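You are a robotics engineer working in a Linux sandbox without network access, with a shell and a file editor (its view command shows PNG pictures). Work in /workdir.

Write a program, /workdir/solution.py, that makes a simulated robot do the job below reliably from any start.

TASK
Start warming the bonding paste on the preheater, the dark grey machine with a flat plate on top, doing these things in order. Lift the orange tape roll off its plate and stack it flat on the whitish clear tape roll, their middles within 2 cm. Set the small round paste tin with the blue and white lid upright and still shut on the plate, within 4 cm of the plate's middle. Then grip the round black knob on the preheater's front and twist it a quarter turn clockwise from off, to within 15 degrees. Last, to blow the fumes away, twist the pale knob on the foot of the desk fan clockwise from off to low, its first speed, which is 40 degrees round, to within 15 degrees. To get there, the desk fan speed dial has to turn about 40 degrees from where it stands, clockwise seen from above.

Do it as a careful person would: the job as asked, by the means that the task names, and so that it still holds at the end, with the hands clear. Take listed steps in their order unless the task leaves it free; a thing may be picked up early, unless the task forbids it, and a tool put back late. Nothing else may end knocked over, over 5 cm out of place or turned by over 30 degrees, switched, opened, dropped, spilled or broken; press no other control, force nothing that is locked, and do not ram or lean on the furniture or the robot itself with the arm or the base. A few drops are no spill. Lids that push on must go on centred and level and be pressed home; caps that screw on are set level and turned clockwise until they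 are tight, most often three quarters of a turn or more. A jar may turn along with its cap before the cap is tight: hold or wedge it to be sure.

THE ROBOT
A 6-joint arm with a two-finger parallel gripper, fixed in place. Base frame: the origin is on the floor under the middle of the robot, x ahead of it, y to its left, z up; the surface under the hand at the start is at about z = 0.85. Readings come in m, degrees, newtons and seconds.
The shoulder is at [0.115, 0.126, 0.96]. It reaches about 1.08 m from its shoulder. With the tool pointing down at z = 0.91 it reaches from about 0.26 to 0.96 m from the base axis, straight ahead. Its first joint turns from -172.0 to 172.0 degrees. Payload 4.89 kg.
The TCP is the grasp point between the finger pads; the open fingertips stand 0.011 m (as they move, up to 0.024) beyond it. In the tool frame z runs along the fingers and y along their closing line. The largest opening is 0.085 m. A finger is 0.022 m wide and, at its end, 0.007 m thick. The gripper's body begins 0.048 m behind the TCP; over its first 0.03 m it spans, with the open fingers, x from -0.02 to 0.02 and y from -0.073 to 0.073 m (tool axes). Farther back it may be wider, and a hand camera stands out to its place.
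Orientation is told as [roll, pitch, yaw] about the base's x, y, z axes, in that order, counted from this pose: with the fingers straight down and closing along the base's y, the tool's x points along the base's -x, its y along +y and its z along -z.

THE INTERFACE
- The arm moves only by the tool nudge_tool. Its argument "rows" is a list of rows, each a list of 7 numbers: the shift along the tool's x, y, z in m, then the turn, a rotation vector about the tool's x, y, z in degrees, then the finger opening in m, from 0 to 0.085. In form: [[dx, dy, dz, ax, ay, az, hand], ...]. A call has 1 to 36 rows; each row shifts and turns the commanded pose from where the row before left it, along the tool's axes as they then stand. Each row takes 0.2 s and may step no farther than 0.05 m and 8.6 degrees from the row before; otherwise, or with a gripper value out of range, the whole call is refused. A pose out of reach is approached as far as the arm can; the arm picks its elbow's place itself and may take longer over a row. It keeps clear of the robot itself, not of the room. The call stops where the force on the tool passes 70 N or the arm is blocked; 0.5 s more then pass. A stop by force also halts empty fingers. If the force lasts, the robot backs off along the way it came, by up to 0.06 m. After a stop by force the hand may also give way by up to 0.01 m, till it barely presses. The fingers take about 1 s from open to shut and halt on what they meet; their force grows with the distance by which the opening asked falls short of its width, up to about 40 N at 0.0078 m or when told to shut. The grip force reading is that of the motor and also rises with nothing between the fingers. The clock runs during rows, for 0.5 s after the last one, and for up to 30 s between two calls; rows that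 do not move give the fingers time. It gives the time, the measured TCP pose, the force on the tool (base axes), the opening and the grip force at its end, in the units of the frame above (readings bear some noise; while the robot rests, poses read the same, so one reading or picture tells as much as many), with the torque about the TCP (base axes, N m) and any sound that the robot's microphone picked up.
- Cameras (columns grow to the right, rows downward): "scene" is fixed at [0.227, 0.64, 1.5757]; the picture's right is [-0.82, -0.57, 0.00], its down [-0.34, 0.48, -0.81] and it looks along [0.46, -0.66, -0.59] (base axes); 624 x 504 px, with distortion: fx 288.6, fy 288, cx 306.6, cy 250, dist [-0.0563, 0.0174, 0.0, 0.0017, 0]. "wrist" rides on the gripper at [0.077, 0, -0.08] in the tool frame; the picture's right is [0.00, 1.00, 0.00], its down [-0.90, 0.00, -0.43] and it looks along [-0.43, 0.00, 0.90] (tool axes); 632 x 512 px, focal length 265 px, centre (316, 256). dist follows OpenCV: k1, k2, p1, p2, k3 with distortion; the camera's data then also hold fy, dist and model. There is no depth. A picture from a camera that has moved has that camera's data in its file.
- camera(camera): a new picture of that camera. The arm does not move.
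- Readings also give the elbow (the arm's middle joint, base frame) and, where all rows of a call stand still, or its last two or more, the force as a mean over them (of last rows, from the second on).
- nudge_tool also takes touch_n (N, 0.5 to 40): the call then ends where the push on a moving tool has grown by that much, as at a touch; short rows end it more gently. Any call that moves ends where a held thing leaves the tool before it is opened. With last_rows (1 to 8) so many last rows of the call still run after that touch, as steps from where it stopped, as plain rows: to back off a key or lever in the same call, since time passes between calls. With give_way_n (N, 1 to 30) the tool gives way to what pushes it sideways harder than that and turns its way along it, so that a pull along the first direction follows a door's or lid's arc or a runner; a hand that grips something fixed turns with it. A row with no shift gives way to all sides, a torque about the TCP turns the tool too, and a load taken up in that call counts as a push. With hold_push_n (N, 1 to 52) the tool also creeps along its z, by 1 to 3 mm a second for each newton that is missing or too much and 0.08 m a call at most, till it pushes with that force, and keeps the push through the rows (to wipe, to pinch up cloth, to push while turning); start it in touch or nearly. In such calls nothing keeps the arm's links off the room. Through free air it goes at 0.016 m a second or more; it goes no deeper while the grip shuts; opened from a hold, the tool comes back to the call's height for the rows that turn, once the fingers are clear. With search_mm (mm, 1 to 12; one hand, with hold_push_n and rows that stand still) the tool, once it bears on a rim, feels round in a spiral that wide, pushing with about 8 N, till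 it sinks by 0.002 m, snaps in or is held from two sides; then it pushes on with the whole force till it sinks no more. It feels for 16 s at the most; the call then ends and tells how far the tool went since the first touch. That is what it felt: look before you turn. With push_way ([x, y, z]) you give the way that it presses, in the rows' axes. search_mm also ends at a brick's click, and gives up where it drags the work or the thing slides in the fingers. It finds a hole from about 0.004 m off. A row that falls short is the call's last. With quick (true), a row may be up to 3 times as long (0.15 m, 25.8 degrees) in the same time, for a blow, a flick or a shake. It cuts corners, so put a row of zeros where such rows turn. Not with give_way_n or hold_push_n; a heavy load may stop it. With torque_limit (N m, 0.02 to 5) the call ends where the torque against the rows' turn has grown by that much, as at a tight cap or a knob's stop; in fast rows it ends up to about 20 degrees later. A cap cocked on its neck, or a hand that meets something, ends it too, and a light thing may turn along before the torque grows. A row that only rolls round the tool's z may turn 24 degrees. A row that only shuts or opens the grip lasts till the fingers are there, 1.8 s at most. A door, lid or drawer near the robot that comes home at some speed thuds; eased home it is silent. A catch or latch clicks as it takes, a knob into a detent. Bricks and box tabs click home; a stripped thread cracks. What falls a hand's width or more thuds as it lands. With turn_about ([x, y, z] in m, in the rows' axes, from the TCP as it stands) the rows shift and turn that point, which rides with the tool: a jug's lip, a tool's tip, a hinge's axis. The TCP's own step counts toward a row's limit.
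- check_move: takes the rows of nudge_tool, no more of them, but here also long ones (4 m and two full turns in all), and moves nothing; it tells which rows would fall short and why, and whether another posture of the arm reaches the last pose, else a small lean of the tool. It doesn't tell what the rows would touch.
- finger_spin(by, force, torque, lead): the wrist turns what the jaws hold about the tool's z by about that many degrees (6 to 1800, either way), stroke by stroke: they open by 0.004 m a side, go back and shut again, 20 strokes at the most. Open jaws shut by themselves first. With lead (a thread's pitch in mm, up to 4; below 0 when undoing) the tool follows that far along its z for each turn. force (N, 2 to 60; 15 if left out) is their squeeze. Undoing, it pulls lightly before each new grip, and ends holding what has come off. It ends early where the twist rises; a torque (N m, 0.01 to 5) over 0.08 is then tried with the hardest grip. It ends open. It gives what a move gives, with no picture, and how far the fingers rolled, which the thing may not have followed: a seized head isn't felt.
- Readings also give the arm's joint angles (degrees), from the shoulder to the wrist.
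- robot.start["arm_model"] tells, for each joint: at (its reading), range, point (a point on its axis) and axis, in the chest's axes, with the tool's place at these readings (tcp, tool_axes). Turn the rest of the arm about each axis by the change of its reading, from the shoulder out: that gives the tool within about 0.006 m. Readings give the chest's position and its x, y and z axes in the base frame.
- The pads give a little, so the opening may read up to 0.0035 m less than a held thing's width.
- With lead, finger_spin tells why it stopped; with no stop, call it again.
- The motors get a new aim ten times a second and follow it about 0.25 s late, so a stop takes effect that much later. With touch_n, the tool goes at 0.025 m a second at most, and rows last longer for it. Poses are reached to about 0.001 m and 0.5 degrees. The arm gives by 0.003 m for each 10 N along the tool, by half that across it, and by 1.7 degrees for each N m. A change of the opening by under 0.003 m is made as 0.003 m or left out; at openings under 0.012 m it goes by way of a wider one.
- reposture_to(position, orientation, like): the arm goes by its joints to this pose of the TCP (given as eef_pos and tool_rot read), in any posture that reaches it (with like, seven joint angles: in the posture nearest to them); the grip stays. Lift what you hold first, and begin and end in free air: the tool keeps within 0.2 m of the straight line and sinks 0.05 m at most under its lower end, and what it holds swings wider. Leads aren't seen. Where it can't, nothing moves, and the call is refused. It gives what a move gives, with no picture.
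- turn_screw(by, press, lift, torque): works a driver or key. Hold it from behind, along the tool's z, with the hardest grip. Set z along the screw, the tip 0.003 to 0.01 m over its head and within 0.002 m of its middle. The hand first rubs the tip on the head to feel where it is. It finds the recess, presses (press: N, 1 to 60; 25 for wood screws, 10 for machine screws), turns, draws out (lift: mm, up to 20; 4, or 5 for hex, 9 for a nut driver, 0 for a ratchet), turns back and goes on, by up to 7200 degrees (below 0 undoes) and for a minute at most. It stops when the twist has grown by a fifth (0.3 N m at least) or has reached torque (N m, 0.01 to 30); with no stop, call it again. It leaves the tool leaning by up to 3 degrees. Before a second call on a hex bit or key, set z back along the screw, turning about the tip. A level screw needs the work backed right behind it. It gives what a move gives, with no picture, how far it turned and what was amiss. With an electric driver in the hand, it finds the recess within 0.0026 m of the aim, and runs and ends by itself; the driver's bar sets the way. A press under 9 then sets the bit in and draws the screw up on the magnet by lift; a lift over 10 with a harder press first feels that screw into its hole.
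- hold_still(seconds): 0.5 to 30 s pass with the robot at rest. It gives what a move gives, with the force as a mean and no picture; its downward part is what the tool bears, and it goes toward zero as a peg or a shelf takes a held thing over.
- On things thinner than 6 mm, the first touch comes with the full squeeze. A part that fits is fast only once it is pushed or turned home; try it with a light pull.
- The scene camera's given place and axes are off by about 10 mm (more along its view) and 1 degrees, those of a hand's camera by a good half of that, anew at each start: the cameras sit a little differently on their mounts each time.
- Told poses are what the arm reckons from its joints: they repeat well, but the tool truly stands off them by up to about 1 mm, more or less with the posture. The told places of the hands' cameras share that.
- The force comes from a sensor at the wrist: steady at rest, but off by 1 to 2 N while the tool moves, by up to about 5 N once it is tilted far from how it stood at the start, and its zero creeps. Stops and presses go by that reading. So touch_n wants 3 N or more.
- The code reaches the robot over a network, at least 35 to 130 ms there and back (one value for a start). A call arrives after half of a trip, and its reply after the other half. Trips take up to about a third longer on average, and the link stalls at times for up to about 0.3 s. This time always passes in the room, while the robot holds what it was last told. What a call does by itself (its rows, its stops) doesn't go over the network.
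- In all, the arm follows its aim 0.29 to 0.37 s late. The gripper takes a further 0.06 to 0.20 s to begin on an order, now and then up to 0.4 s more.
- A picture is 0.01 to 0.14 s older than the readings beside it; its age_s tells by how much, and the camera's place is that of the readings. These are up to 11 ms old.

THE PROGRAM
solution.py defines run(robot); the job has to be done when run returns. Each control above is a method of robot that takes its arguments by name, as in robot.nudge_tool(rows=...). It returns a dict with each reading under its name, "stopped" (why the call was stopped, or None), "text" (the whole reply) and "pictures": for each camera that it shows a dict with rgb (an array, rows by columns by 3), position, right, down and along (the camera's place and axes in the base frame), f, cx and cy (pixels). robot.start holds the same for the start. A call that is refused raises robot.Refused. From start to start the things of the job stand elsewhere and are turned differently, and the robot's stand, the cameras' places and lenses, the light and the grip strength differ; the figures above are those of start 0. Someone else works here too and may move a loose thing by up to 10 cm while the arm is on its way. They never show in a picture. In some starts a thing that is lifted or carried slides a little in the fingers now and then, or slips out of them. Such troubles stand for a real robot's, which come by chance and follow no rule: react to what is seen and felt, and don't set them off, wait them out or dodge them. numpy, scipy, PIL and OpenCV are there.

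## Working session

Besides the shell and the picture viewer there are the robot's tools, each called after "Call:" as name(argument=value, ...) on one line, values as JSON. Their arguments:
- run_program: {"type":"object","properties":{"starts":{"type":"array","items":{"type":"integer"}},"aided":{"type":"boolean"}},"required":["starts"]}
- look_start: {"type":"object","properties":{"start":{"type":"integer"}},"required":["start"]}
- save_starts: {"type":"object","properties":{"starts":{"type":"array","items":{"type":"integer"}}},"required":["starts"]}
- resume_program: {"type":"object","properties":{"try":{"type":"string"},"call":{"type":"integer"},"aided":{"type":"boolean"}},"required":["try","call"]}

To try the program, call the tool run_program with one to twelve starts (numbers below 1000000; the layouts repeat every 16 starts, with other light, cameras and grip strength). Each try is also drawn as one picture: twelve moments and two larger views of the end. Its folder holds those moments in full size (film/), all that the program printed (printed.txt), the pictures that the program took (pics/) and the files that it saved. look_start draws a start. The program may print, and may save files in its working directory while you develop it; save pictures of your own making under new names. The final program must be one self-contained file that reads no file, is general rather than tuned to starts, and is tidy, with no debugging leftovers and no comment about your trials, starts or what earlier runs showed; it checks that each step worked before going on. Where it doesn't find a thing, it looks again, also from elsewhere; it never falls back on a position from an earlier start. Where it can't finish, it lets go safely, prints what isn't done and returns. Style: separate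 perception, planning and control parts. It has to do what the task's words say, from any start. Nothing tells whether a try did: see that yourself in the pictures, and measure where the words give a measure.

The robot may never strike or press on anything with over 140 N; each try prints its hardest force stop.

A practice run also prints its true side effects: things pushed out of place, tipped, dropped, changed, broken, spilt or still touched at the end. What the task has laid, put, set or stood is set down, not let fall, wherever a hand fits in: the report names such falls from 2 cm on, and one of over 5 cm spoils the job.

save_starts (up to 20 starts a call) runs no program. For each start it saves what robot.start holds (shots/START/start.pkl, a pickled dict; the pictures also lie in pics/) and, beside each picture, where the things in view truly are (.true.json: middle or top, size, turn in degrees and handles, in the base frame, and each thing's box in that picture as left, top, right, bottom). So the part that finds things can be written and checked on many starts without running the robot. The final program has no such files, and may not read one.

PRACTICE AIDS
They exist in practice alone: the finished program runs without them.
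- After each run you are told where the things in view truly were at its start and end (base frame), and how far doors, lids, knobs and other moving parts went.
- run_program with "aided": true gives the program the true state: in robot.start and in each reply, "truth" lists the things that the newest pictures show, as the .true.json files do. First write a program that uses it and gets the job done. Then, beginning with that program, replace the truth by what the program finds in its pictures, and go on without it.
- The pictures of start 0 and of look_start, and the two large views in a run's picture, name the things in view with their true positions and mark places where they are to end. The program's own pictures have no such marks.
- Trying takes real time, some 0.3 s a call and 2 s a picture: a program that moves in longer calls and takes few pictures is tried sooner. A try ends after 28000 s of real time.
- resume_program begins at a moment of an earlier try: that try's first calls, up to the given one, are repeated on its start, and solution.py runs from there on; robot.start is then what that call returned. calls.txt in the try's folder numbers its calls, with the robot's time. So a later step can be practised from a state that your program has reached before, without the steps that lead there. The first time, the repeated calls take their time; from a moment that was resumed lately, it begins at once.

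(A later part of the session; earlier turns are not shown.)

Call:
run_program(starts=[1,2,3,5,6,7,11,13], aided=true)

```text
start 1: the program ran to its end; ended at 113 s after 102 calls; force stops 0; side effects: none; picture: runs/004_start1/film.png
truly, at the start (base frame, m): heat tape roll middle [0.857, 0.19, 0.933], turned 165.0 degrees; clear tape roll middle [0.679, 0.173, 0.856], turned -76.0 degrees; bonding paste tin middle [0.657, -0.01, 0.858], turned -90.0 degrees; preheater plate top [0.88, 0.105, 0.928], turned -90.0 degrees; preheater dial middle [0.761, 0.05, 0.884], turned to 0.0 degrees (shut 0.0, open 270.0); desk fan speed dial middle [0.861, -0.208, 0.897], turned to 0.0 degrees (shut 0.0, open 120.0)
truly, at the end (base frame, m): heat tape roll middle [0.68, 0.171, 0.867], turned 162.0 degrees; clear tape roll middle [0.679, 0.173, 0.856], turned -76.0 degrees; bonding paste tin middle [0.88, 0.104, 0.936], turned -90.0 degrees; preheater plate top [0.88, 0.105, 0.928], turned -90.0 degrees; preheater dial middle [0.761, 0.05, 0.884], turned to 89.7 degrees (shut 0.0, open 270.0); desk fan speed dial middle [0.861, -0.208, 0.897], turned to 41.1 degrees (shut 0.0, open 120.0); paste tin lid middle [0.88, 0.104, 0.943], turned -90.0 degrees; rubber stamp middle [0.59, -0.15, 0.889], turned -80.0 degrees; desk fan vanes middle [0.887, -0.22, 1.115], turned to 28730.3 degrees (shut 0.0, open 180.0); preheater middle [0.877, 0.105, 0.889], turned -90.0 degrees
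truly, parts that move: preheater dial turns from 0 (shut) to 270 (open) degrees: 0 at the start, 0 to 89.7 on the way, 89.7 at the end; desk fan speed dial turns from 0 (shut) to 120 (open) degrees: 0 at the start, 0 to 41.1 on the way, 41.1 at the end; desk fan vanes turns from 0 (shut) to 180 (open) degrees: -0 at the start, -0 to 28730.3 on the way, 28730.3 at the end; test button slides from 0 (shut) to 3 (open) mm: -0 at the start, -0 to -0 on the way, -0 at the end; tester lid turns from 0 (shut) to 100 (open) degrees: 100 at the start, 100 to 100 on the way, 100 at the end
, -45.1, 12.8] F [3.5, 1.3, -1.0] T [-0.1, 0.27, -0.08] o 0.0504 0.0  
98.8 grip 0.0 -> [0.8516, -0.2086, 0.9131] [0.2, -45.1, 12.8] F [1.6, 5.5, -0.8] T [-0.04, 0.26, -0.01] o 0.0307 23.0  
101.6 go [0.8527, -0.2038, 0.9128] -> [0.8525, -0.2022, 0.9134] [0.7, -45.2, -27.6] F [4.7, 6.1, 0.2] T [0.19, 0.51, -0.31] o 0.0307 22.5  
103.2 grip 0.05 -> [0.8525, -0.2021, 0.9134] [0.7, -45.2, -27.6] F [4.8, 1.4, 0.1] T [-0.15, 0.55, -0.37] o 0.0504 0.1  
104.3 go [0.8212, -0.1877, 0.9482] -> [0.8206, -0.1883, 0.9482] [0.1, -45.2, -27.1] F [5.7, 1.1, 0.7] T [-0.1, 0.68, -0.39] o 0.0504 0.0  
105.5 go [0.783, -0.163, 1.0043] -> [0.7826, -0.1638, 1.0052] [0.1, -29.7, -30.2] F [3.5, 0.7, 0.8] T [-0.05, 0.5, -0.21] o 0.0852 0.0  
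108.2 go [0.7723, -0.2236, 1.0043] -> [0.7721, -0.2245, 1.0049] [-0.2, -29.9, 10.0] F [2.6, 1.4, -0.2] T [-0.17, 0.35, -0.09] o 0.0852 0.2  
111.9 go [0.6, 0.05, 1.22] -> [0.5996, 0.0506, 1.2205] [-0.2, -19.9, -0.4] F [1.5, 0.8, 0.3] T [-0.1, 0.22, -0.05] o 0.0852 0.0

start 2: the program ran to its end; ended at 114 s after 102 calls; force stops 0; side effects: none; picture: runs/004_start2/film.png
truly, at the start (base frame, m): heat tape roll middle [0.856, 0.189, 0.933], turned 143.0 degrees; clear tape roll middle [0.618, 0.268, 0.856], turned 113.0 degrees; bonding paste tin middle [0.657, -0.01, 0.858], turned -90.0 degrees; preheater plate top [0.88, 0.105, 0.928], turned -90.0 degrees; preheater dial middle [0.761, 0.05, 0.884], turned to 0.0 degrees (shut 0.0, open 270.0); desk fan speed dial middle [0.861, -0.207, 0.897], turned to 0.0 degrees (shut 0.0, open 120.0); paste tin lid middle [0.657, -0.01, 0.865], turned -90.0 degrees; rubber stamp middle [0.59, -0.15, 0.889], turned -80.0 degrees; desk fan vanes middle [0.887, -0.219, 1.115], turned to -0.0 degrees (shut 0.0, open 180.0); preheater middle [0.877, 0.105, 0.889], turned -90.0 degrees; ink pad middle [0.62, -0.29, 0.858], turned -90.0 degrees; desk fan middle [0.924, -0.237, 1.049], turned -115.0 degrees
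truly, at the end (base frame, m): heat tape roll middle [0.618, 0.266, 0.867], turned 143.0 degrees; clear tape roll middle [0.618, 0.268, 0.856], turned 114.0 degrees; bonding paste tin middle [0.881, 0.104, 0.936], turned -90.0 degrees; preheater plate top [0.88, 0.105, 0.928], turned -90.0 degrees; preheater dial middle [0.761, 0.05, 0.884], turned to 90.3 degrees (shut 0.0, open 270.0); desk fan speed dial middle [0.861, -0.207, 0.897], turned to 40.1 degrees (shut 0.0, open 120.0); rubber stamp middle [0.59, -0.15, 0.889], turned -80.0 degrees; paste tin lid middle [0.881, 0.104, 0.943], turned -90.0 degrees; desk fan vanes middle [0.887, -0.219, 1.115], turned to 28174.2 degrees (shut 0.0, open 180.0); preheater middle [0.877, 0.105, 0.889], turned -90.0 degrees
truly, parts that move: preheater dial turns from 0 (shut) to 270 (open) degrees: 0 at the start, 0 to 90.3 on the way, 90.3 at the end; desk fan speed dial turns from 0 (shut) to 120 (open) degrees: 0 at the start, 0 to 40.2 on the way, 40.1 at the end; desk fan vanes turns from 0 (shut) to 180 (open) degrees: -0 at the start, -0 to 28174.2 on the way, 28174.2 at the end; test button slides from 0 (shut) to 3 (open) mm: -0 at the start, -0 to -0 on the way, -0 at the end; tester lid turns from 0 (shut) to 100 (open) degrees: 100 at the start, 100 to 100 on the way, 100 at the end
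] [0.3, -44.9, 13.0] F [0.2, -0.4, 1.8] T [0.0, 0.14, 0.01] o 0.0499 0.1  
100.0 grip 0.0 -> [0.8538, -0.209, 0.9129] [0.3, -45.0, 13.0] F [0.3, 0.1, 1.5] T [-0.01, 0.09, -0.02] o 0.0312 37.8  
102.8 go [0.8527, -0.2028, 0.9128] -> [0.8538, -0.2043, 0.913] [1.0, -45.2, -27.8] F [1.1, -1.0, 3.1] T [0.22, 0.24, -0.29] o 0.0307 37.8  
104.1 grip 0.05 -> [0.8541, -0.2033, 0.9126] [0.2, -45.2, -26.9] F [1.6, 1.9, 2.5] T [-0.09, 0.34, -0.28] o 0.0508 0.0  
105.3 go [0.8212, -0.1867, 0.9482] -> [0.8226, -0.187, 0.948] [0.2, -45.3, -26.9] F [2.1, 1.5, 2.3] T [-0.05, 0.35, -0.25] o 0.0508 0.0  
106.5 go [0.783, -0.162, 1.0043] -> [0.7839, -0.1623, 1.0043] [0.0, -29.7, -29.8] F [1.8, 0.9, 1.6] T [-0.07, 0.26, -0.13] o 0.0852 0.1  
109.3 go [0.7723, -0.2226, 1.0043] -> [0.7736, -0.2236, 1.0048] [0.2, -30.0, 10.0] F [0.2, -0.1, 1.3] T [0.01, 0.08, -0.02] o 0.0852 0.1  
113.0 go [0.6, 0.05, 1.22] -> [0.6005, 0.0488, 1.2202] [-0.1, -20.1, 0.3] F [0.5, 0.0, 0.6] T [0.03, 0.05, -0.02] o 0.0852 0.2

start 3: the program ran to its end; ended at 114 s after 102 calls; force stops 0; side effects: none; picture: runs/004_start3/film.png
truly, at the start (base frame, m): heat tape roll middle [0.933, 0.127, 0.933], turned -110.0 degrees; clear tape roll middle [0.668, 0.242, 0.856], turned -25.0 degrees; bonding paste tin middle [0.657, 0.04, 0.858], turned -90.0 degrees; preheater plate top [0.88, 0.155, 0.928], turned -90.0 degrees; preheater dial middle [0.761, 0.1, 0.884], turned to 0.0 degrees (shut 0.0, open 270.0); desk fan speed dial middle [0.861, -0.157, 0.897], turned to 0.0 degrees (shut 0.0, open 120.0); paste tin lid middle [0.657, 0.04, 0.865], turned -90.0 degrees; rubber stamp middle [0.59, -0.1, 0.889], turned -80.0 degrees
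truly, at the end (base frame, m): heat tape roll middle [0.666, 0.243, 0.867], turned -110.0 degrees; clear tape roll middle [0.668, 0.242, 0.856], turned -25.0 degrees; bonding paste tin middle [0.882, 0.156, 0.936], turned -90.0 degrees; preheater plate top [0.88, 0.155, 0.928], turned -90.0 degrees; preheater dial middle [0.761, 0.1, 0.884], turned to 90.1 degrees (shut 0.0, open 270.0); desk fan speed dial middle [0.861, -0.157, 0.897], turned to 40.1 degrees (shut 0.0, open 120.0); rubber stamp middle [0.59, -0.1, 0.889], turned -80.0 degrees; desk fan vanes middle [0.887, -0.169, 1.115], turned to 27618.1 degrees (shut 0.0, open 180.0); paste tin lid middle [0.882, 0.156, 0.943], turned -90.0 degrees; preheater middle [0.877, 0.155, 0.889], turned -90.0 degrees
truly, parts that move: preheater dial turns from 0 (shut) to 270 (open) degrees: 0 at the start, 0 to 90.1 on the way, 90.1 at the end; desk fan speed dial turns from 0 (shut) to 120 (open) degrees: 0 at the start, 0 to 40.1 on the way, 40.1 at the end; desk fan vanes turns from 0 (shut) to 180 (open) degrees: -0 at the start, -0 to 27618.1 on the way, 27618.1 at the end; test button slides from 0 (shut) to 3 (open) mm: -0 at the start, -0 to -0 on the way, -0 at the end; tester lid turns from 0 (shut) to 100 (open) degrees: 100 at the start, 100 to 100 on the way, 100 at the end
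0.2, -45.0, 13.0] F [1.3, -2.2, -0.4] T [0.23, 0.06, 0.23] o 0.05 0.0  
99.9 grip 0.0 -> [0.8516, -0.1594, 0.9134] [-0.2, -45.1, 13.0] F [1.5, -2.5, -0.3] T [0.23, 0.06, 0.22] o 0.031 36.5  
102.7 go [0.8527, -0.1528, 0.9128] -> [0.8523, -0.1533, 0.9138] [0.8, -45.1, -27.8] F [2.7, -1.0, -0.6] T [0.56, 0.07, 0.05] o 0.031 36.4  
104.1 grip 0.05 -> [0.8522, -0.1538, 0.914] [0.1, -45.2, -27.3] F [2.3, -2.7, 0.1] T [0.34, 0.21, 0.07] o 0.0504 0.2  
105.2 go [0.8212, -0.1367, 0.9482] -> [0.8207, -0.1372, 0.9493] [0.1, -45.2, -27.3] F [2.1, -2.5, -0.5] T [0.26, 0.13, 0.06] o 0.0504 0.1  
106.4 go [0.783, -0.112, 1.0043] -> [0.7821, -0.1124, 1.0053] [0.1, -29.9, -30.2] F [1.9, -1.6, -0.3] T [0.21, 0.19, -0.02] o 0.0853 0.0  
109.2 go [0.7723, -0.1726, 1.0043] -> [0.7714, -0.1723, 1.0049] [-0.3, -29.7, 10.1] F [0.7, -1.8, -0.6] T [0.22, 0.03, 0.12] o 0.0853 0.0  
112.7 go [0.6, 0.05, 1.22] -> [0.5991, 0.0502, 1.2203] [-0.4, -20.2, 0.1] F [0.7, -1.8, -0.2] T [0.26, 0.06, 0.08] o 0.0853 0.0

start 5: the program ran to its end; ended at 111 s after 102 calls; force stops 0; side effects: none; picture: runs/004_start5/film.png
truly, at the start (base frame, m): heat tape roll middle [0.851, 0.15, 0.933], turned 103.0 degrees; clear tape roll middle [0.569, 0.15, 0.856], turned -82.0 degrees; preheater plate top [0.88, 0.055, 0.928], turned -90.0 degrees; preheater dial middle [0.761, 0.0, 0.884], turned to 0.0 degrees (shut 0.0, open 270.0); desk fan speed dial middle [0.861, -0.258, 0.897], turned to 0.0 degrees (shut 0.0, open 120.0); rubber stamp middle [0.59, -0.2, 0.889], turned -80.0 degrees
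truly, at the end (base frame, m): heat tape roll middle [0.57, 0.149, 0.867], turned 103.0 degrees; clear tape roll middle [0.569, 0.15, 0.856], turned -82.0 degrees; bonding paste tin middle [0.88, 0.056, 0.936], turned -90.0 degrees; preheater plate top [0.88, 0.055, 0.928], turned -90.0 degrees; preheater dial middle [0.761, 0.0, 0.884], turned to 90.0 degrees (shut 0.0, open 270.0); desk fan speed dial middle [0.861, -0.258, 0.897], turned to 41.5 degrees (shut 0.0, open 120.0); paste tin lid middle [0.88, 0.056, 0.943], turned -90.0 degrees; rubber stamp middle [0.59, -0.2, 0.889], turned -80.0 degrees; preheater middle [0.877, 0.055, 0.889], turned -90.0 degrees; desk fan vanes middle [0.887, -0.27, 1.115], turned to 29539.2 degrees (shut 0.0, open 180.0)
truly, parts that move: preheater dial turns from 0 (shut) to 270 (open) degrees: 0 at the start, 0 to 90 on the way, 90 at the end; desk fan speed dial turns from 0 (shut) to 120 (open) degrees: 0 at the start, 0 to 41.5 on the way, 41.5 at the end; desk fan vanes turns from 0 (shut) to 180 (open) degrees: -0 at the start, -0 to 29539.2 on the way, 29539.2 at the end; test button slides from 0 (shut) to 3 (open) mm: -0 at the start, -0 to -0 on the way, -0 at the end; tester lid turns from 0 (shut) to 100 (open) degrees: 100 at the start, 100 to 100 on the way, 100 at the end
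2, -44.9, 13.2] F [0.8, 0.5, 0.4] T [-0.04, 0.12, -0.02] o 0.0501 0.1  
96.8 grip 0.0 -> [0.8513, -0.2597, 0.914] [-0.2, -44.9, 13.2] F [0.3, 2.9, 1.5] T [-0.01, 0.16, 0.04] o 0.0308 21.9  
99.5 go [0.8527, -0.2538, 0.9128] -> [0.8518, -0.2529, 0.9143] [0.5, -45.1, -27.7] F [0.8, 4.4, 1.4] T [0.44, -0.05, 0.07] o 0.0308 21.3  
101.3 grip 0.05 -> [0.8518, -0.2529, 0.9143] [0.5, -45.1, -27.8] F [-0.6, 0.4, 1.4] T [0.05, 0.07, -0.02] o 0.0504 0.1  
102.4 go [0.8212, -0.2377, 0.9482] -> [0.8201, -0.2391, 0.949] [-0.5, -45.3, -26.6] F [-0.8, 0.6, 1.5] T [0.08, 0.07, -0.02] o 0.0504 0.0  
103.6 go [0.783, -0.213, 1.0043] -> [0.7824, -0.2138, 1.0058] [0.0, -30.0, -30.1] F [-0.2, 0.3, 0.2] T [-0.01, -0.01, -0.01] o 0.0852 0.0  
106.3 go [0.7723, -0.2736, 1.0043] -> [0.7708, -0.275, 1.0057] [-0.2, -30.0, 10.1] F [0.4, 0.1, -0.5] T [0.03, 0.02, 0.01] o 0.0852 0.1  
110.1 go [0.6, 0.05, 1.22] -> [0.5996, 0.0509, 1.2199] [-0.2, -20.2, -0.1] F [-0.1, 0.3, 0.1] T [-0.02, 0.0, -0.03] o 0.0852 0.1

start 6: the program ran to its end; ended at 105 s after 102 calls; force stops 0; side effects: none; picture: runs/004_start6/film.png
truly, at the start (base frame, m): heat tape roll middle [0.895, -0.017, 0.933], turned 75.0 degrees; clear tape roll middle [0.667, 0.09, 0.856], turned 5.0 degrees; bonding paste tin middle [0.707, -0.06, 0.858], turned -90.0 degrees; preheater plate top [0.93, 0.055, 0.928], turned -90.0 degrees; preheater dial middle [0.811, 0.0, 0.884], turned to 0.0 degrees (shut 0.0, open 270.0); desk fan speed dial middle [0.911, -0.258, 0.897], turned to 0.0 degrees (shut 0.0, open 120.0); rubber stamp middle [0.64, -0.2, 0.889], turned -80.0 degrees; paste tin lid middle [0.707, -0.06, 0.865], turned -90.0 degrees; ink pad middle [0.67, -0.34, 0.858], turned -90.0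 degrees; desk fan vanes middle [0.937, -0.27, 1.115], turned to -0.0 degrees (shut 0.0, open 180.0)
truly, at the end (base frame, m): heat tape roll middle [0.667, 0.091, 0.867], turned 75.0 degrees; clear tape roll middle [0.667, 0.09, 0.856], turned 5.0 degrees; bonding paste tin middle [0.933, 0.054, 0.936], turned -90.0 degrees; preheater plate top [0.93, 0.055, 0.928], turned -90.0 degrees; preheater dial middle [0.811, 0.0, 0.884], turned to 91.6 degrees (shut 0.0, open 270.0); desk fan speed dial middle [0.911, -0.258, 0.897], turned to 41.0 degrees (shut 0.0, open 120.0); rubber stamp middle [0.64, -0.2, 0.889], turned -80.0 degrees; paste tin lid middle [0.933, 0.054, 0.943], turned -90.0 degrees
truly, parts that move: preheater dial turns from 0 (shut) to 270 (open) degrees: 0 at the start, 0 to 91.6 on the way, 91.6 at the end; desk fan speed dial turns from 0 (shut) to 120 (open) degrees: 0 at the start, 0 to 41 on the way, 41 at the end; desk fan vanes turns from 0 (shut) to 180 (open) degrees: -0 at the start, -0 to 16973.5 on the way, 16973.5 at the end; test button slides from 0 (shut) to 3 (open) mm: -0 at the start, -0 to -0 on the way, -0 at the end
.1, 13.2] F [-0.8, 1.1, 0.6] T [-0.17, -0.01, -0.17] o 0.0504 0.0  
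91.8 grip 0.0 -> [0.9031, -0.2599, 0.9129] [0.1, -45.1, 13.2] F [-1.2, 3.7, 1.1] T [-0.14, 0.05, -0.13] o 0.0312 22.2  
94.4 go [0.9027, -0.2538, 0.9128] -> [0.9037, -0.2543, 0.9136] [0.7, -45.2, -27.4] F [-1.4, 1.3, -0.5] T [0.24, -0.25, 0.0] o 0.0312 23.2  
95.6 grip 0.05 -> [0.9037, -0.2542, 0.9136] [0.0, -45.2, -26.8] F [-1.3, 0.6, -0.6] T [-0.09, -0.17, 0.0] o 0.0499 0.0  
96.7 go [0.8712, -0.2377, 0.9482] -> [0.872, -0.2384, 0.9479] [0.0, -45.2, -26.8] F [-0.9, 1.2, -0.5] T [-0.11, -0.12, -0.07] o 0.0499 0.0  
97.7 go [0.833, -0.213, 1.0043] -> [0.8338, -0.2144, 1.0042] [0.2, -29.8, -29.9] F [-0.9, 0.8, -0.8] T [-0.1, -0.14, -0.04] o 0.0848 0.0  
100.2 go [0.8223, -0.2736, 1.0043] -> [0.8229, -0.2745, 1.0045] [0.1, -29.9, 10.1] F [-0.3, 0.7, 0.2] T [-0.12, 0.0, -0.09] o 0.0848 0.0  
103.8 go [0.6, 0.05, 1.22] -> [0.5998, 0.048, 1.2197] [-0.1, -20.1, 0.4] F [0.0, 0.7, -0.6] T [-0.09, -0.02, -0.05] o 0.0848 0.1

start 7: the program ran to its end; ended at 109 s after 102 calls; force stops 0; side effects: none; picture: runs/004_start7/film.png
truly, at the start (base frame, m): heat tape roll middle [0.833, 0.089, 0.933], turned 179.0 degrees; clear tape roll middle [0.678, 0.325, 0.856], turned -85.0 degrees; bonding paste tin middle [0.657, 0.04, 0.858], turned -90.0 degrees; preheater plate top [0.88, 0.155, 0.928], turned -90.0 degrees; preheater dial middle [0.761, 0.1, 0.884], turned to 0.0 degrees (shut 0.0, open 270.0); desk fan speed dial middle [0.861, -0.158, 0.897], turned to 0.0 degrees (shut 0.0, open 120.0)
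truly, at the end (base frame, m): heat tape roll middle [0.678, 0.327, 0.867], turned 179.0 degrees; clear tape roll middle [0.678, 0.325, 0.856], turned -85.0 degrees; bonding paste tin middle [0.88, 0.155, 0.936], turned -90.0 degrees; preheater plate top [0.88, 0.155, 0.928], turned -90.0 degrees; preheater dial middle [0.761, 0.1, 0.884], turned to 90.6 degrees (shut 0.0, open 270.0); desk fan speed dial middle [0.861, -0.158, 0.897], turned to 41.3 degrees (shut 0.0, open 120.0); rubber stamp middle [0.59, -0.1, 0.889], turned -80.0 degrees; desk fan vanes middle [0.887, -0.17, 1.115], turned to 29943.6 degrees (shut 0.0, open 180.0); paste tin lid middle [0.88, 0.155, 0.943], turned -90.0 degrees; preheater middle [0.877, 0.155, 0.889], turned -90.0 degrees
truly, parts that move: preheater dial turns from 0 (shut) to 270 (open) degrees: 0 at the start, 0 to 90.6 on the way, 90.6 at the end; desk fan speed dial turns from 0 (shut) to 120 (open) degrees: 0 at the start, 0 to 41.3 on the way, 41.3 at the end; desk fan vanes turns from 0 (shut) to 180 (open) degrees: -0 at the start, -0 to 29943.6 on the way, 29943.6 at the end; test button slides from 0 (shut) to 3 (open) mm: -0 at the start, -0 to -0 on the way, -0 at the end; tester lid turns from 0 (shut) to 100 (open) degrees: 100 at the start, 100 to 100 on the way, 100 at the end
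8] [0.1, -44.9, 12.8] F [-0.9, -0.2, 0.5] T [0.01, -0.08, 0.03] o 0.0499 0.0  
94.1 grip 0.0 -> [0.8514, -0.1597, 0.9121] [0.2, -45.0, 12.8] F [-1.4, 2.5, 0.7] T [0.05, -0.08, 0.07] o 0.0312 40.8  
96.8 go [0.8527, -0.1538, 0.9128] -> [0.8518, -0.1534, 0.9122] [1.3, -45.0, -28.2] F [0.4, 7.0, -0.2] T [0.51, -0.06, 0.09] o 0.0308 40.8  
98.9 grip 0.05 -> [0.8518, -0.1533, 0.9123] [1.3, -45.0, -28.3] F [0.5, 0.3, 0.1] T [0.0, 0.02, -0.02] o 0.0504 0.0  
99.9 go [0.8212, -0.1377, 0.9482] -> [0.8198, -0.1387, 0.9474] [0.4, -44.9, -27.6] F [0.6, 0.1, -0.2] T [0.02, 0.0, -0.01] o 0.0504 0.1  
101.1 go [0.783, -0.113, 1.0043] -> [0.7819, -0.1137, 1.0041] [0.2, -29.8, -30.5] F [1.0, 0.1, -0.1] T [0.01, 0.09, -0.03] o 0.0851 0.1  
103.6 go [0.7723, -0.1736, 1.0043] -> [0.7705, -0.1747, 1.0035] [0.0, -29.9, 9.9] F [0.3, 0.4, 0.8] T [-0.06, 0.07, -0.01] o 0.0851 0.1  
107.7 go [0.6, 0.05, 1.22] -> [0.6004, 0.0483, 1.219] [0.0, -20.0, -0.2] F [0.3, 0.8, -0.1] T [-0.1, 0.03, -0.02] o 0.0851 0.0

start 11: the program ran to its end; ended at 113 s after 102 calls; force stops 0; side effects: none; picture: runs/004_start11/film.png
truly, at the start (base frame, m): heat tape roll middle [0.866, -0.033, 0.933], turned 49.0 degrees; clear tape roll middle [0.558, 0.199, 0.856], turned -171.0 degrees; preheater plate top [0.88, 0.055, 0.928], turned -90.0 degrees; preheater dial middle [0.761, 0.0, 0.884], turned to 0.0 degrees (shut 0.0, open 270.0); desk fan speed dial middle [0.861, -0.258, 0.897], turned to 0.0 degrees (shut 0.0, open 120.0); rubber stamp middle [0.59, -0.2, 0.889], turned -80.0 degrees; paste tin lid middle [0.657, -0.06, 0.865], turned -90.0 degrees; ink pad middle [0.62, -0.34, 0.858], turned -90.0 degrees; desk fan vanes middle [0.887, -0.27, 1.115], turned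 to -0.0 degrees (shut 0.0, open 180.0)
truly, at the end (base frame, m): heat tape roll middle [0.559, 0.2, 0.867], turned 49.0 degrees; clear tape roll middle [0.558, 0.199, 0.856], turned -171.0 degrees; bonding paste tin middle [0.88, 0.056, 0.936], turned -90.0 degrees; preheater plate top [0.88, 0.055, 0.928], turned -90.0 degrees; preheater dial middle [0.761, 0.0, 0.884], turned to 89.7 degrees (shut 0.0, open 270.0); desk fan speed dial middle [0.861, -0.258, 0.897], turned to 41.1 degrees (shut 0.0, open 120.0); paste tin lid middle [0.88, 0.056, 0.943], turned -90.0 degrees; rubber stamp middle [0.59, -0.2, 0.889], turned -80.0 degrees; preheater middle [0.876, 0.055, 0.889], turned -90.0 degrees; desk fan vanes middle [0.887, -0.27, 1.115], turned to 31055.7 degrees (shut 0.0, open 180.0)
truly, parts that move: preheater dial turns from 0 (shut) to 270 (open) degrees: 0 at the start, 0 to 89.7 on the way, 89.7 at the end; desk fan speed dial turns from 0 (shut) to 120 (open) degrees: 0 at the start, 0 to 41.1 on the way, 41.1 at the end; desk fan vanes turns from 0 (shut) to 180 (open) degrees: -0 at the start, -0 to 31055.7 on the way, 31055.7 at the end; test button slides from 0 (shut) to 3 (open) mm: -0 at the start, -0 to -0 on the way, -0 at the end
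4.8, 13.0] F [-0.8, 0.0, 0.2] T [-0.03, -0.05, -0.09] o 0.0499 0.0  
98.4 grip 0.0 -> [0.853, -0.2597, 0.9128] [0.1, -44.8, 13.0] F [-0.7, 2.6, 0.7] T [0.05, 0.03, -0.02] o 0.0314 32.9  
101.2 go [0.8527, -0.2538, 0.9128] -> [0.8534, -0.2545, 0.9134] [0.9, -45.0, -27.6] F [3.0, 1.5, 0.1] T [0.21, -0.17, 0.05] o 0.0307 32.7  
103.4 grip 0.05 -> [0.8534, -0.2545, 0.9134] [0.9, -45.0, -27.7] F [-0.7, -0.8, 0.0] T [0.04, -0.06, 0.05] o 0.0506 0.1  
104.5 go [0.8212, -0.2377, 0.9482] -> [0.8212, -0.2391, 0.9479] [0.0, -44.9, -27.0] F [-0.4, -0.1, -0.2] T [-0.04, -0.05, -0.05] o 0.0509 0.0  
105.7 go [0.783, -0.213, 1.0043] -> [0.7833, -0.2149, 1.0052] [-0.2, -29.8, -29.8] F [0.2, 0.3, 0.4] T [-0.06, 0.06, -0.06] o 0.0851 0.1  
108.6 go [0.7723, -0.2736, 1.0043] -> [0.7727, -0.2754, 1.0055] [0.3, -29.7, 9.9] F [-0.7, 1.0, 0.9] T [-0.15, 0.0, -0.13] o 0.0851 0.0  
112.4 go [0.6, 0.05, 1.22] -> [0.6005, 0.048, 1.2214] [-0.1, -19.9, 0.1] F [0.1, 0.3, 1.1] T [-0.05, 0.07, -0.05] o 0.0851 0.0

start 13: the program ran to its end; ended at 108 s after 102 calls; force stops 0; side effects: none; picture: runs/004_start13/film.png
truly, at the start (base frame, m): heat tape roll middle [0.942, 0.2, 0.933], turned 162.0 degrees; clear tape roll middle [0.742, 0.259, 0.856], turned -107.0 degrees; bonding paste tin middle [0.707, -0.01, 0.858], turned -90.0 degrees; preheater plate top [0.93, 0.105, 0.928], turned -90.0 degrees; preheater dial middle [0.811, 0.05, 0.884], turned to 0.0 degrees (shut 0.0, open 270.0); desk fan speed dial middle [0.911, -0.207, 0.897], turned to 0.0 degrees (shut 0.0, open 120.0); rubber stamp middle [0.64, -0.15, 0.889], turned -80.0 degrees; paste tin lid middle [0.707, -0.01, 0.865], turned -90.0 degrees
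truly, at the end (base frame, m): heat tape roll middle [0.87, 0.22, 0.933], turned 158.0 degrees; clear tape roll middle [0.704, 0.218, 0.856], turned -107.0 degrees; bonding paste tin middle [0.932, 0.106, 0.936], turned -90.0 degrees; preheater plate top [0.93, 0.105, 0.928], turned -90.0 degrees; preheater dial middle [0.811, 0.05, 0.884], turned to 90.5 degrees (shut 0.0, open 270.0); desk fan speed dial middle [0.911, -0.207, 0.897], turned to 39.5 degrees (shut 0.0, open 120.0); rubber stamp middle [0.64, -0.15, 0.889], turned -80.0 degrees; paste tin lid middle [0.932, 0.106, 0.943], turned -90.0 degrees; desk fan vanes middle [0.937, -0.219, 1.115], turned to 0.0 degrees (shut 0.0, open 180.0)
truly, parts that move: preheater dial turns from 0 (shut) to 270 (open) degrees: 0 at the start, 0 to 90.5 on the way, 90.5 at the end; desk fan speed dial turns from 0 (shut) to 120 (open) degrees: 0 at the start, 0 to 39.6 on the way, 39.5 at the end; desk fan vanes turns from 0 (shut) to 180 (open) degrees: -0 at the start, -0 to -0 on the way, 0 at the end; test button slides from 0 (shut) to 3 (open) mm: -0 at the start, -0 to -0 on the way, -0 at the end; tester lid turns from 0 (shut) to 100 (open) degrees: 100 at the start, 100 to 100 on the way, 100 at the end
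137] [-0.1, -44.9, 12.9] F [1.7, -1.4, -0.1] T [0.1, 0.16, 0.21] o 0.0501 0.0  
94.7 grip 0.0 -> [0.9021, -0.2098, 0.9135] [-0.2, -44.9, 12.9] F [1.5, -1.9, -0.2] T [0.08, 0.14, 0.23] o 0.0308 25.1  
97.4 go [0.9027, -0.2028, 0.9128] -> [0.903, -0.2039, 0.9138] [0.4, -45.1, -27.4] F [1.3, -1.6, 0.8] T [0.29, 0.18, 0.14] o 0.0308 25.4  
98.6 grip 0.05 -> [0.903, -0.2038, 0.9137] [0.0, -45.5, -27.1] F [0.4, -2.3, 0.2] T [0.21, 0.06, 0.19] o 0.0504 0.0  
99.7 go [0.8712, -0.1867, 0.9482] -> [0.8714, -0.1876, 0.9482] [-0.1, -45.0, -27.0] F [0.9, -1.7, -0.1] T [0.16, 0.08, 0.1] o 0.0504 0.1  
100.8 go [0.833, -0.162, 1.0043] -> [0.8328, -0.1629, 1.0049] [0.0, -30.1, -30.2] F [0.6, -0.8, 0.0] T [0.1, 0.08, 0.01] o 0.0852 0.1  
103.5 go [0.8223, -0.2226, 1.0043] -> [0.8226, -0.224, 1.0054] [-0.3, -30.0, 10.1] F [1.2, -0.9, -0.5] T [0.09, 0.1, 0.08] o 0.0852 0.1  
107.5 go [0.6, 0.05, 1.22] -> [0.6004, 0.0506, 1.2201] [-0.3, -20.0, -0.2] F [1.0, -0.7, 0.3] T [0.09, 0.13, 0.05] o 0.0852 0.0
```

```bash
cd /workdir; head -26 runs/004_start13/printed.txt | cut -c1-260; grep -H MOVED runs/004_start*/printed.txt | grep -v "heat tape\|paste tin" | cut -c1-200; ls runs/004_start13; grep -h "stopped" runs/004*/printed.txt | grep -v "changed by as much" | cut -c1-300
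```

```text
1.3 go [0.6, -0.08, 1.22] -> [0.6001, -0.0801, 1.2204] [0.2, -19.6, 0.0] F [0.3, -0.8, -0.3] T [0.07, 0.02, 0.04] o 0.0852 0.0  
4.2 go [0.6, 0.17, 1.22] -> [0.5998, 0.1705, 1.2201] [0.0, -19.9, -0.1] F [0.7, -0.9, -0.4] T [0.1, 0.04, 0.06] o 0.0852 0.0  
7.2 go [0.7961, 0.105, 1.112] -> [0.7962, 0.1046, 1.1118] [0.2, -19.9, -0.1] F [0.7, -0.9, -0.2] T [0.09, 0.09, 0.06] o 0.0852 0.0  
9.7 go [0.9082, 0.2, 1.0284] -> [0.9079, 0.2008, 1.0283] [-0.1, -14.6, -0.1] F [0.5, -0.9, 0.1] T [0.11, 0.04, 0.04] o 0.0852 0.1  
12.3 go [0.9374, 0.158, 0.99] -> [0.9379, 0.1581, 0.9899] [0.0, -12.0, -0.1] F [0.4, -0.3, 0.3] T [0.01, 0.04, 0.04] o 0.0356 0.0  
14.2 go [0.9374, 0.158, 0.99] -> [0.9378, 0.1581, 0.9898] [0.0, -12.0, -0.1] F [0.1, -0.2, 0.1] T [0.01, 0.01, 0.04] o 0.0356 0.1  
15.1 go [0.9374, 0.158, 0.965] -> [0.9377, 0.158, 0.9646] [0.0, -12.0, -0.1] F [0.5, -0.9, 0.1] T [0.11, 0.05, 0.04] o 0.0356 0.2  
17.0 go [0.9374, 0.158, 0.94] -> [0.938, 0.158, 0.953] [0.0, -12.0, -0.1] F [0.5, -0.3, 0.9] T [0.02, 0.03, 0.03] o 0.0356 0.0 stopped in row 7: the force on the tool changed by as much as was asked; the commanded pose now lies on the row's line, as far along 
17.9 go [0.938, 0.158, 0.955] -> [0.9379, 0.1582, 0.9552] [0.0, -12.0, -0.1] F [0.5, -0.4, -0.8] T [0.03, 0.03, 0.02] o 0.0356 0.0  
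19.3 grip 0.0 -> [0.9379, 0.1581, 0.9551] [-0.1, -12.0, -0.1] F [0.4, -0.7, -0.4] T [0.04, 0.04, 0.02] o 0.01 25.9  
   MOVED heat tape roll [0.943, 0.199, 0.933] [0.943, 0.198, 0.943] 12
20.2 go [0.938, 0.158, 0.975] -> [0.9379, 0.158, 0.9743] [0.0, -12.0, -0.1] F [0.2, -0.5, -0.9] T [0.06, -0.01, 0.01] o 0.0108 1.0  
   MOVED heat tape roll [0.943, 0.198, 0.943] [0.944, 0.199, 0.948] 4
   MOVED heat tape roll [0.944, 0.199, 0.948] [0.87, 0.22, 0.933] 0
22.7 go [0.7374, 0.217, 0.975] -> [0.7714, 0.2065, 0.9746] [0.0, -12.2, -0.1] F [0.2, -0.3, 0.2] T [0.03, 0.01, 0.03] o 0.0 21.1 stopped in row 5: the held thing left the tool; the commanded pose is now the measured one 
   MOVED clear tape roll [0.742, 0.259, 0.856] [0.707, 0.226, 0.856] 0
24.8 go [0.7374, 0.217, 0.91] -> [0.7376, 0.2173, 0.9102] [0.0, -12.1, -0.1] F [0.6, -0.9, 0.4] T [0.11, 0.09, 0.06] o 0.0 21.5  
   MOVED clear tape roll [0.707, 0.226, 0.856] [0.703, 0.222, 0.856] 0
28.4 go [0.7374, 0.217, 0.875] -> [0.7374, 0.217, 0.8858] [0.0, -12.0, -0.1] F [0.5, -0.3, 0.7] T [0.03, 0.03, 0.04] o 0.0 15.9 stopped in row 10: the force on the tool changed by as much as was asked; the commanded pose now lies on the row's line, as far alon
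   MOVED clear tape roll [0.703, 0.222, 0.856] [0.704, 0.218, 0.856] 0
29.9 grip 0.03 -> [0.7371, 0.2173, 0.8865] [0.0, -12.0, -0.1] F [0.5, 0.6, 2.4] T [0.1, 0.08, 0.04] o 0.0296 0.0  
31.0 go [0.7374, 0.217, 0.9658] -> [0.7375, 0.2172, 0.9657] [0.0, -12.0, -0.1] F [0.5, -0.5, 0.0] T [0.05, 0.06, 0.0] o 0.03 0.1  
32.7 grip 0.085 -> [0.7376, 0.2173, 0.9656] [0.0, -12.0, -0.1] F [0.6, -0.2, -0.5] T [0.01, 0.06, 0.0] o 0.0852 0.0  
33.8 go [0.6702, 0.218, 0.9514] -> [0.6705, 0.2178, 0.951] [0.1, -14.6, -0.1] F [0.6, -0.7, -0.4] T [0.1, 0.04, 0.03] o 0.0852 0.1  
36.6 go [0.7003, -0.01, 0.9475] -> [0.7001, -0.0104, 0.9468] [0.3, -4.6, 0.2] F [0.0, 0.3, -0.3] T [-0.07, 0.02, 0.02] o 0.0852 0.0  
38.5 go [0.7049, -0.01, 0.92] -> [0.7058, -0.0099, 0.9204] [0.2, -11.8, 0.2] F [0.5, -0.4, -0.3] T [0.02, 0.06, 0.04] o 0.0852 0.2  
runs/004_start13/printed.txt:   MOVED clear tape roll [0.742, 0.259, 0.856] [0.707, 0.226, 0.856] 0
runs/004_start13/printed.txt:   MOVED clear tape roll [0.707, 0.226, 0.856] [0.703, 0.222, 0.856] 0
runs/004_start13/printed.txt:   MOVED clear tape roll [0.703, 0.222, 0.856] [0.704, 0.218, 0.856] 0
calls.txt
film
film.png
pics
printed.txt
shots.pkl
solution.py
22.7 go [0.7374, 0.217, 0.975] -> [0.7714, 0.2065, 0.9746] [0.0, -12.2, -0.1] F [0.2, -0.3, 0.2] T [0.03, 0.01, 0.03] o 0.0 21.1 stopped in row 5: the held thing left the tool; the commanded pose is now the measured one 
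```

```bash
cd /workdir; cat > dev/data.py <<'E'
import pickle,glob,numpy as np,cv2
def load(pat):
    return {f.split('/')[-2]:pickle.load(open(f,'rb')) for f in sorted(glob.glob('/workdir/runs/'+pat+'/shots.pkl'))}
def sheet(ims,cols,out='/tmp/a.png',scale=1):
    ims=[cv2.resize(np.ascontiguousarray(i),None,fx=scale,fy=scale,interpolation=cv2.INTER_AREA if scale<1 else cv2.INTER_CUBIC) for i in ims]
    h=max(i.shape[0] for i in ims);w=max(i.shape[1] for i in ims)
    W=np.zeros((h*((len(ims)+cols-1)//cols),w*cols,3),np.uint8)
    for k,i in enumerate(ims): W[(k//cols)*h:(k//cols)*h+i.shape[0],(k%cols)*w:(k%cols)*w+i.shape[1]]=i
    cv2.imwrite(out,W[...,::-1])
E
cd dev; python3 - <<'E'
from data import *
D=load('004_*')
ks=list(D)
print(ks,[list(D[k][0]['pic']) for k in ks][:1], {D[k][0]['pic']['f'] for k in ks})
ims=[]
for k in ks[1:7:2]:
    for i in (0,2): ims.append(D[k][i]['pic']['rgb'][::-1,::-1])
sheet(ims,2,scale=.9)
E
```

```text
['004_start1', '004_start11', '004_start13', '004_start2', '004_start3', '004_start5', '004_start6', '004_start7'] [['position', 'right', 'down', 'along', 'f', 'cx', 'cy', 'age_s', 'rgb']] {265.4}
```

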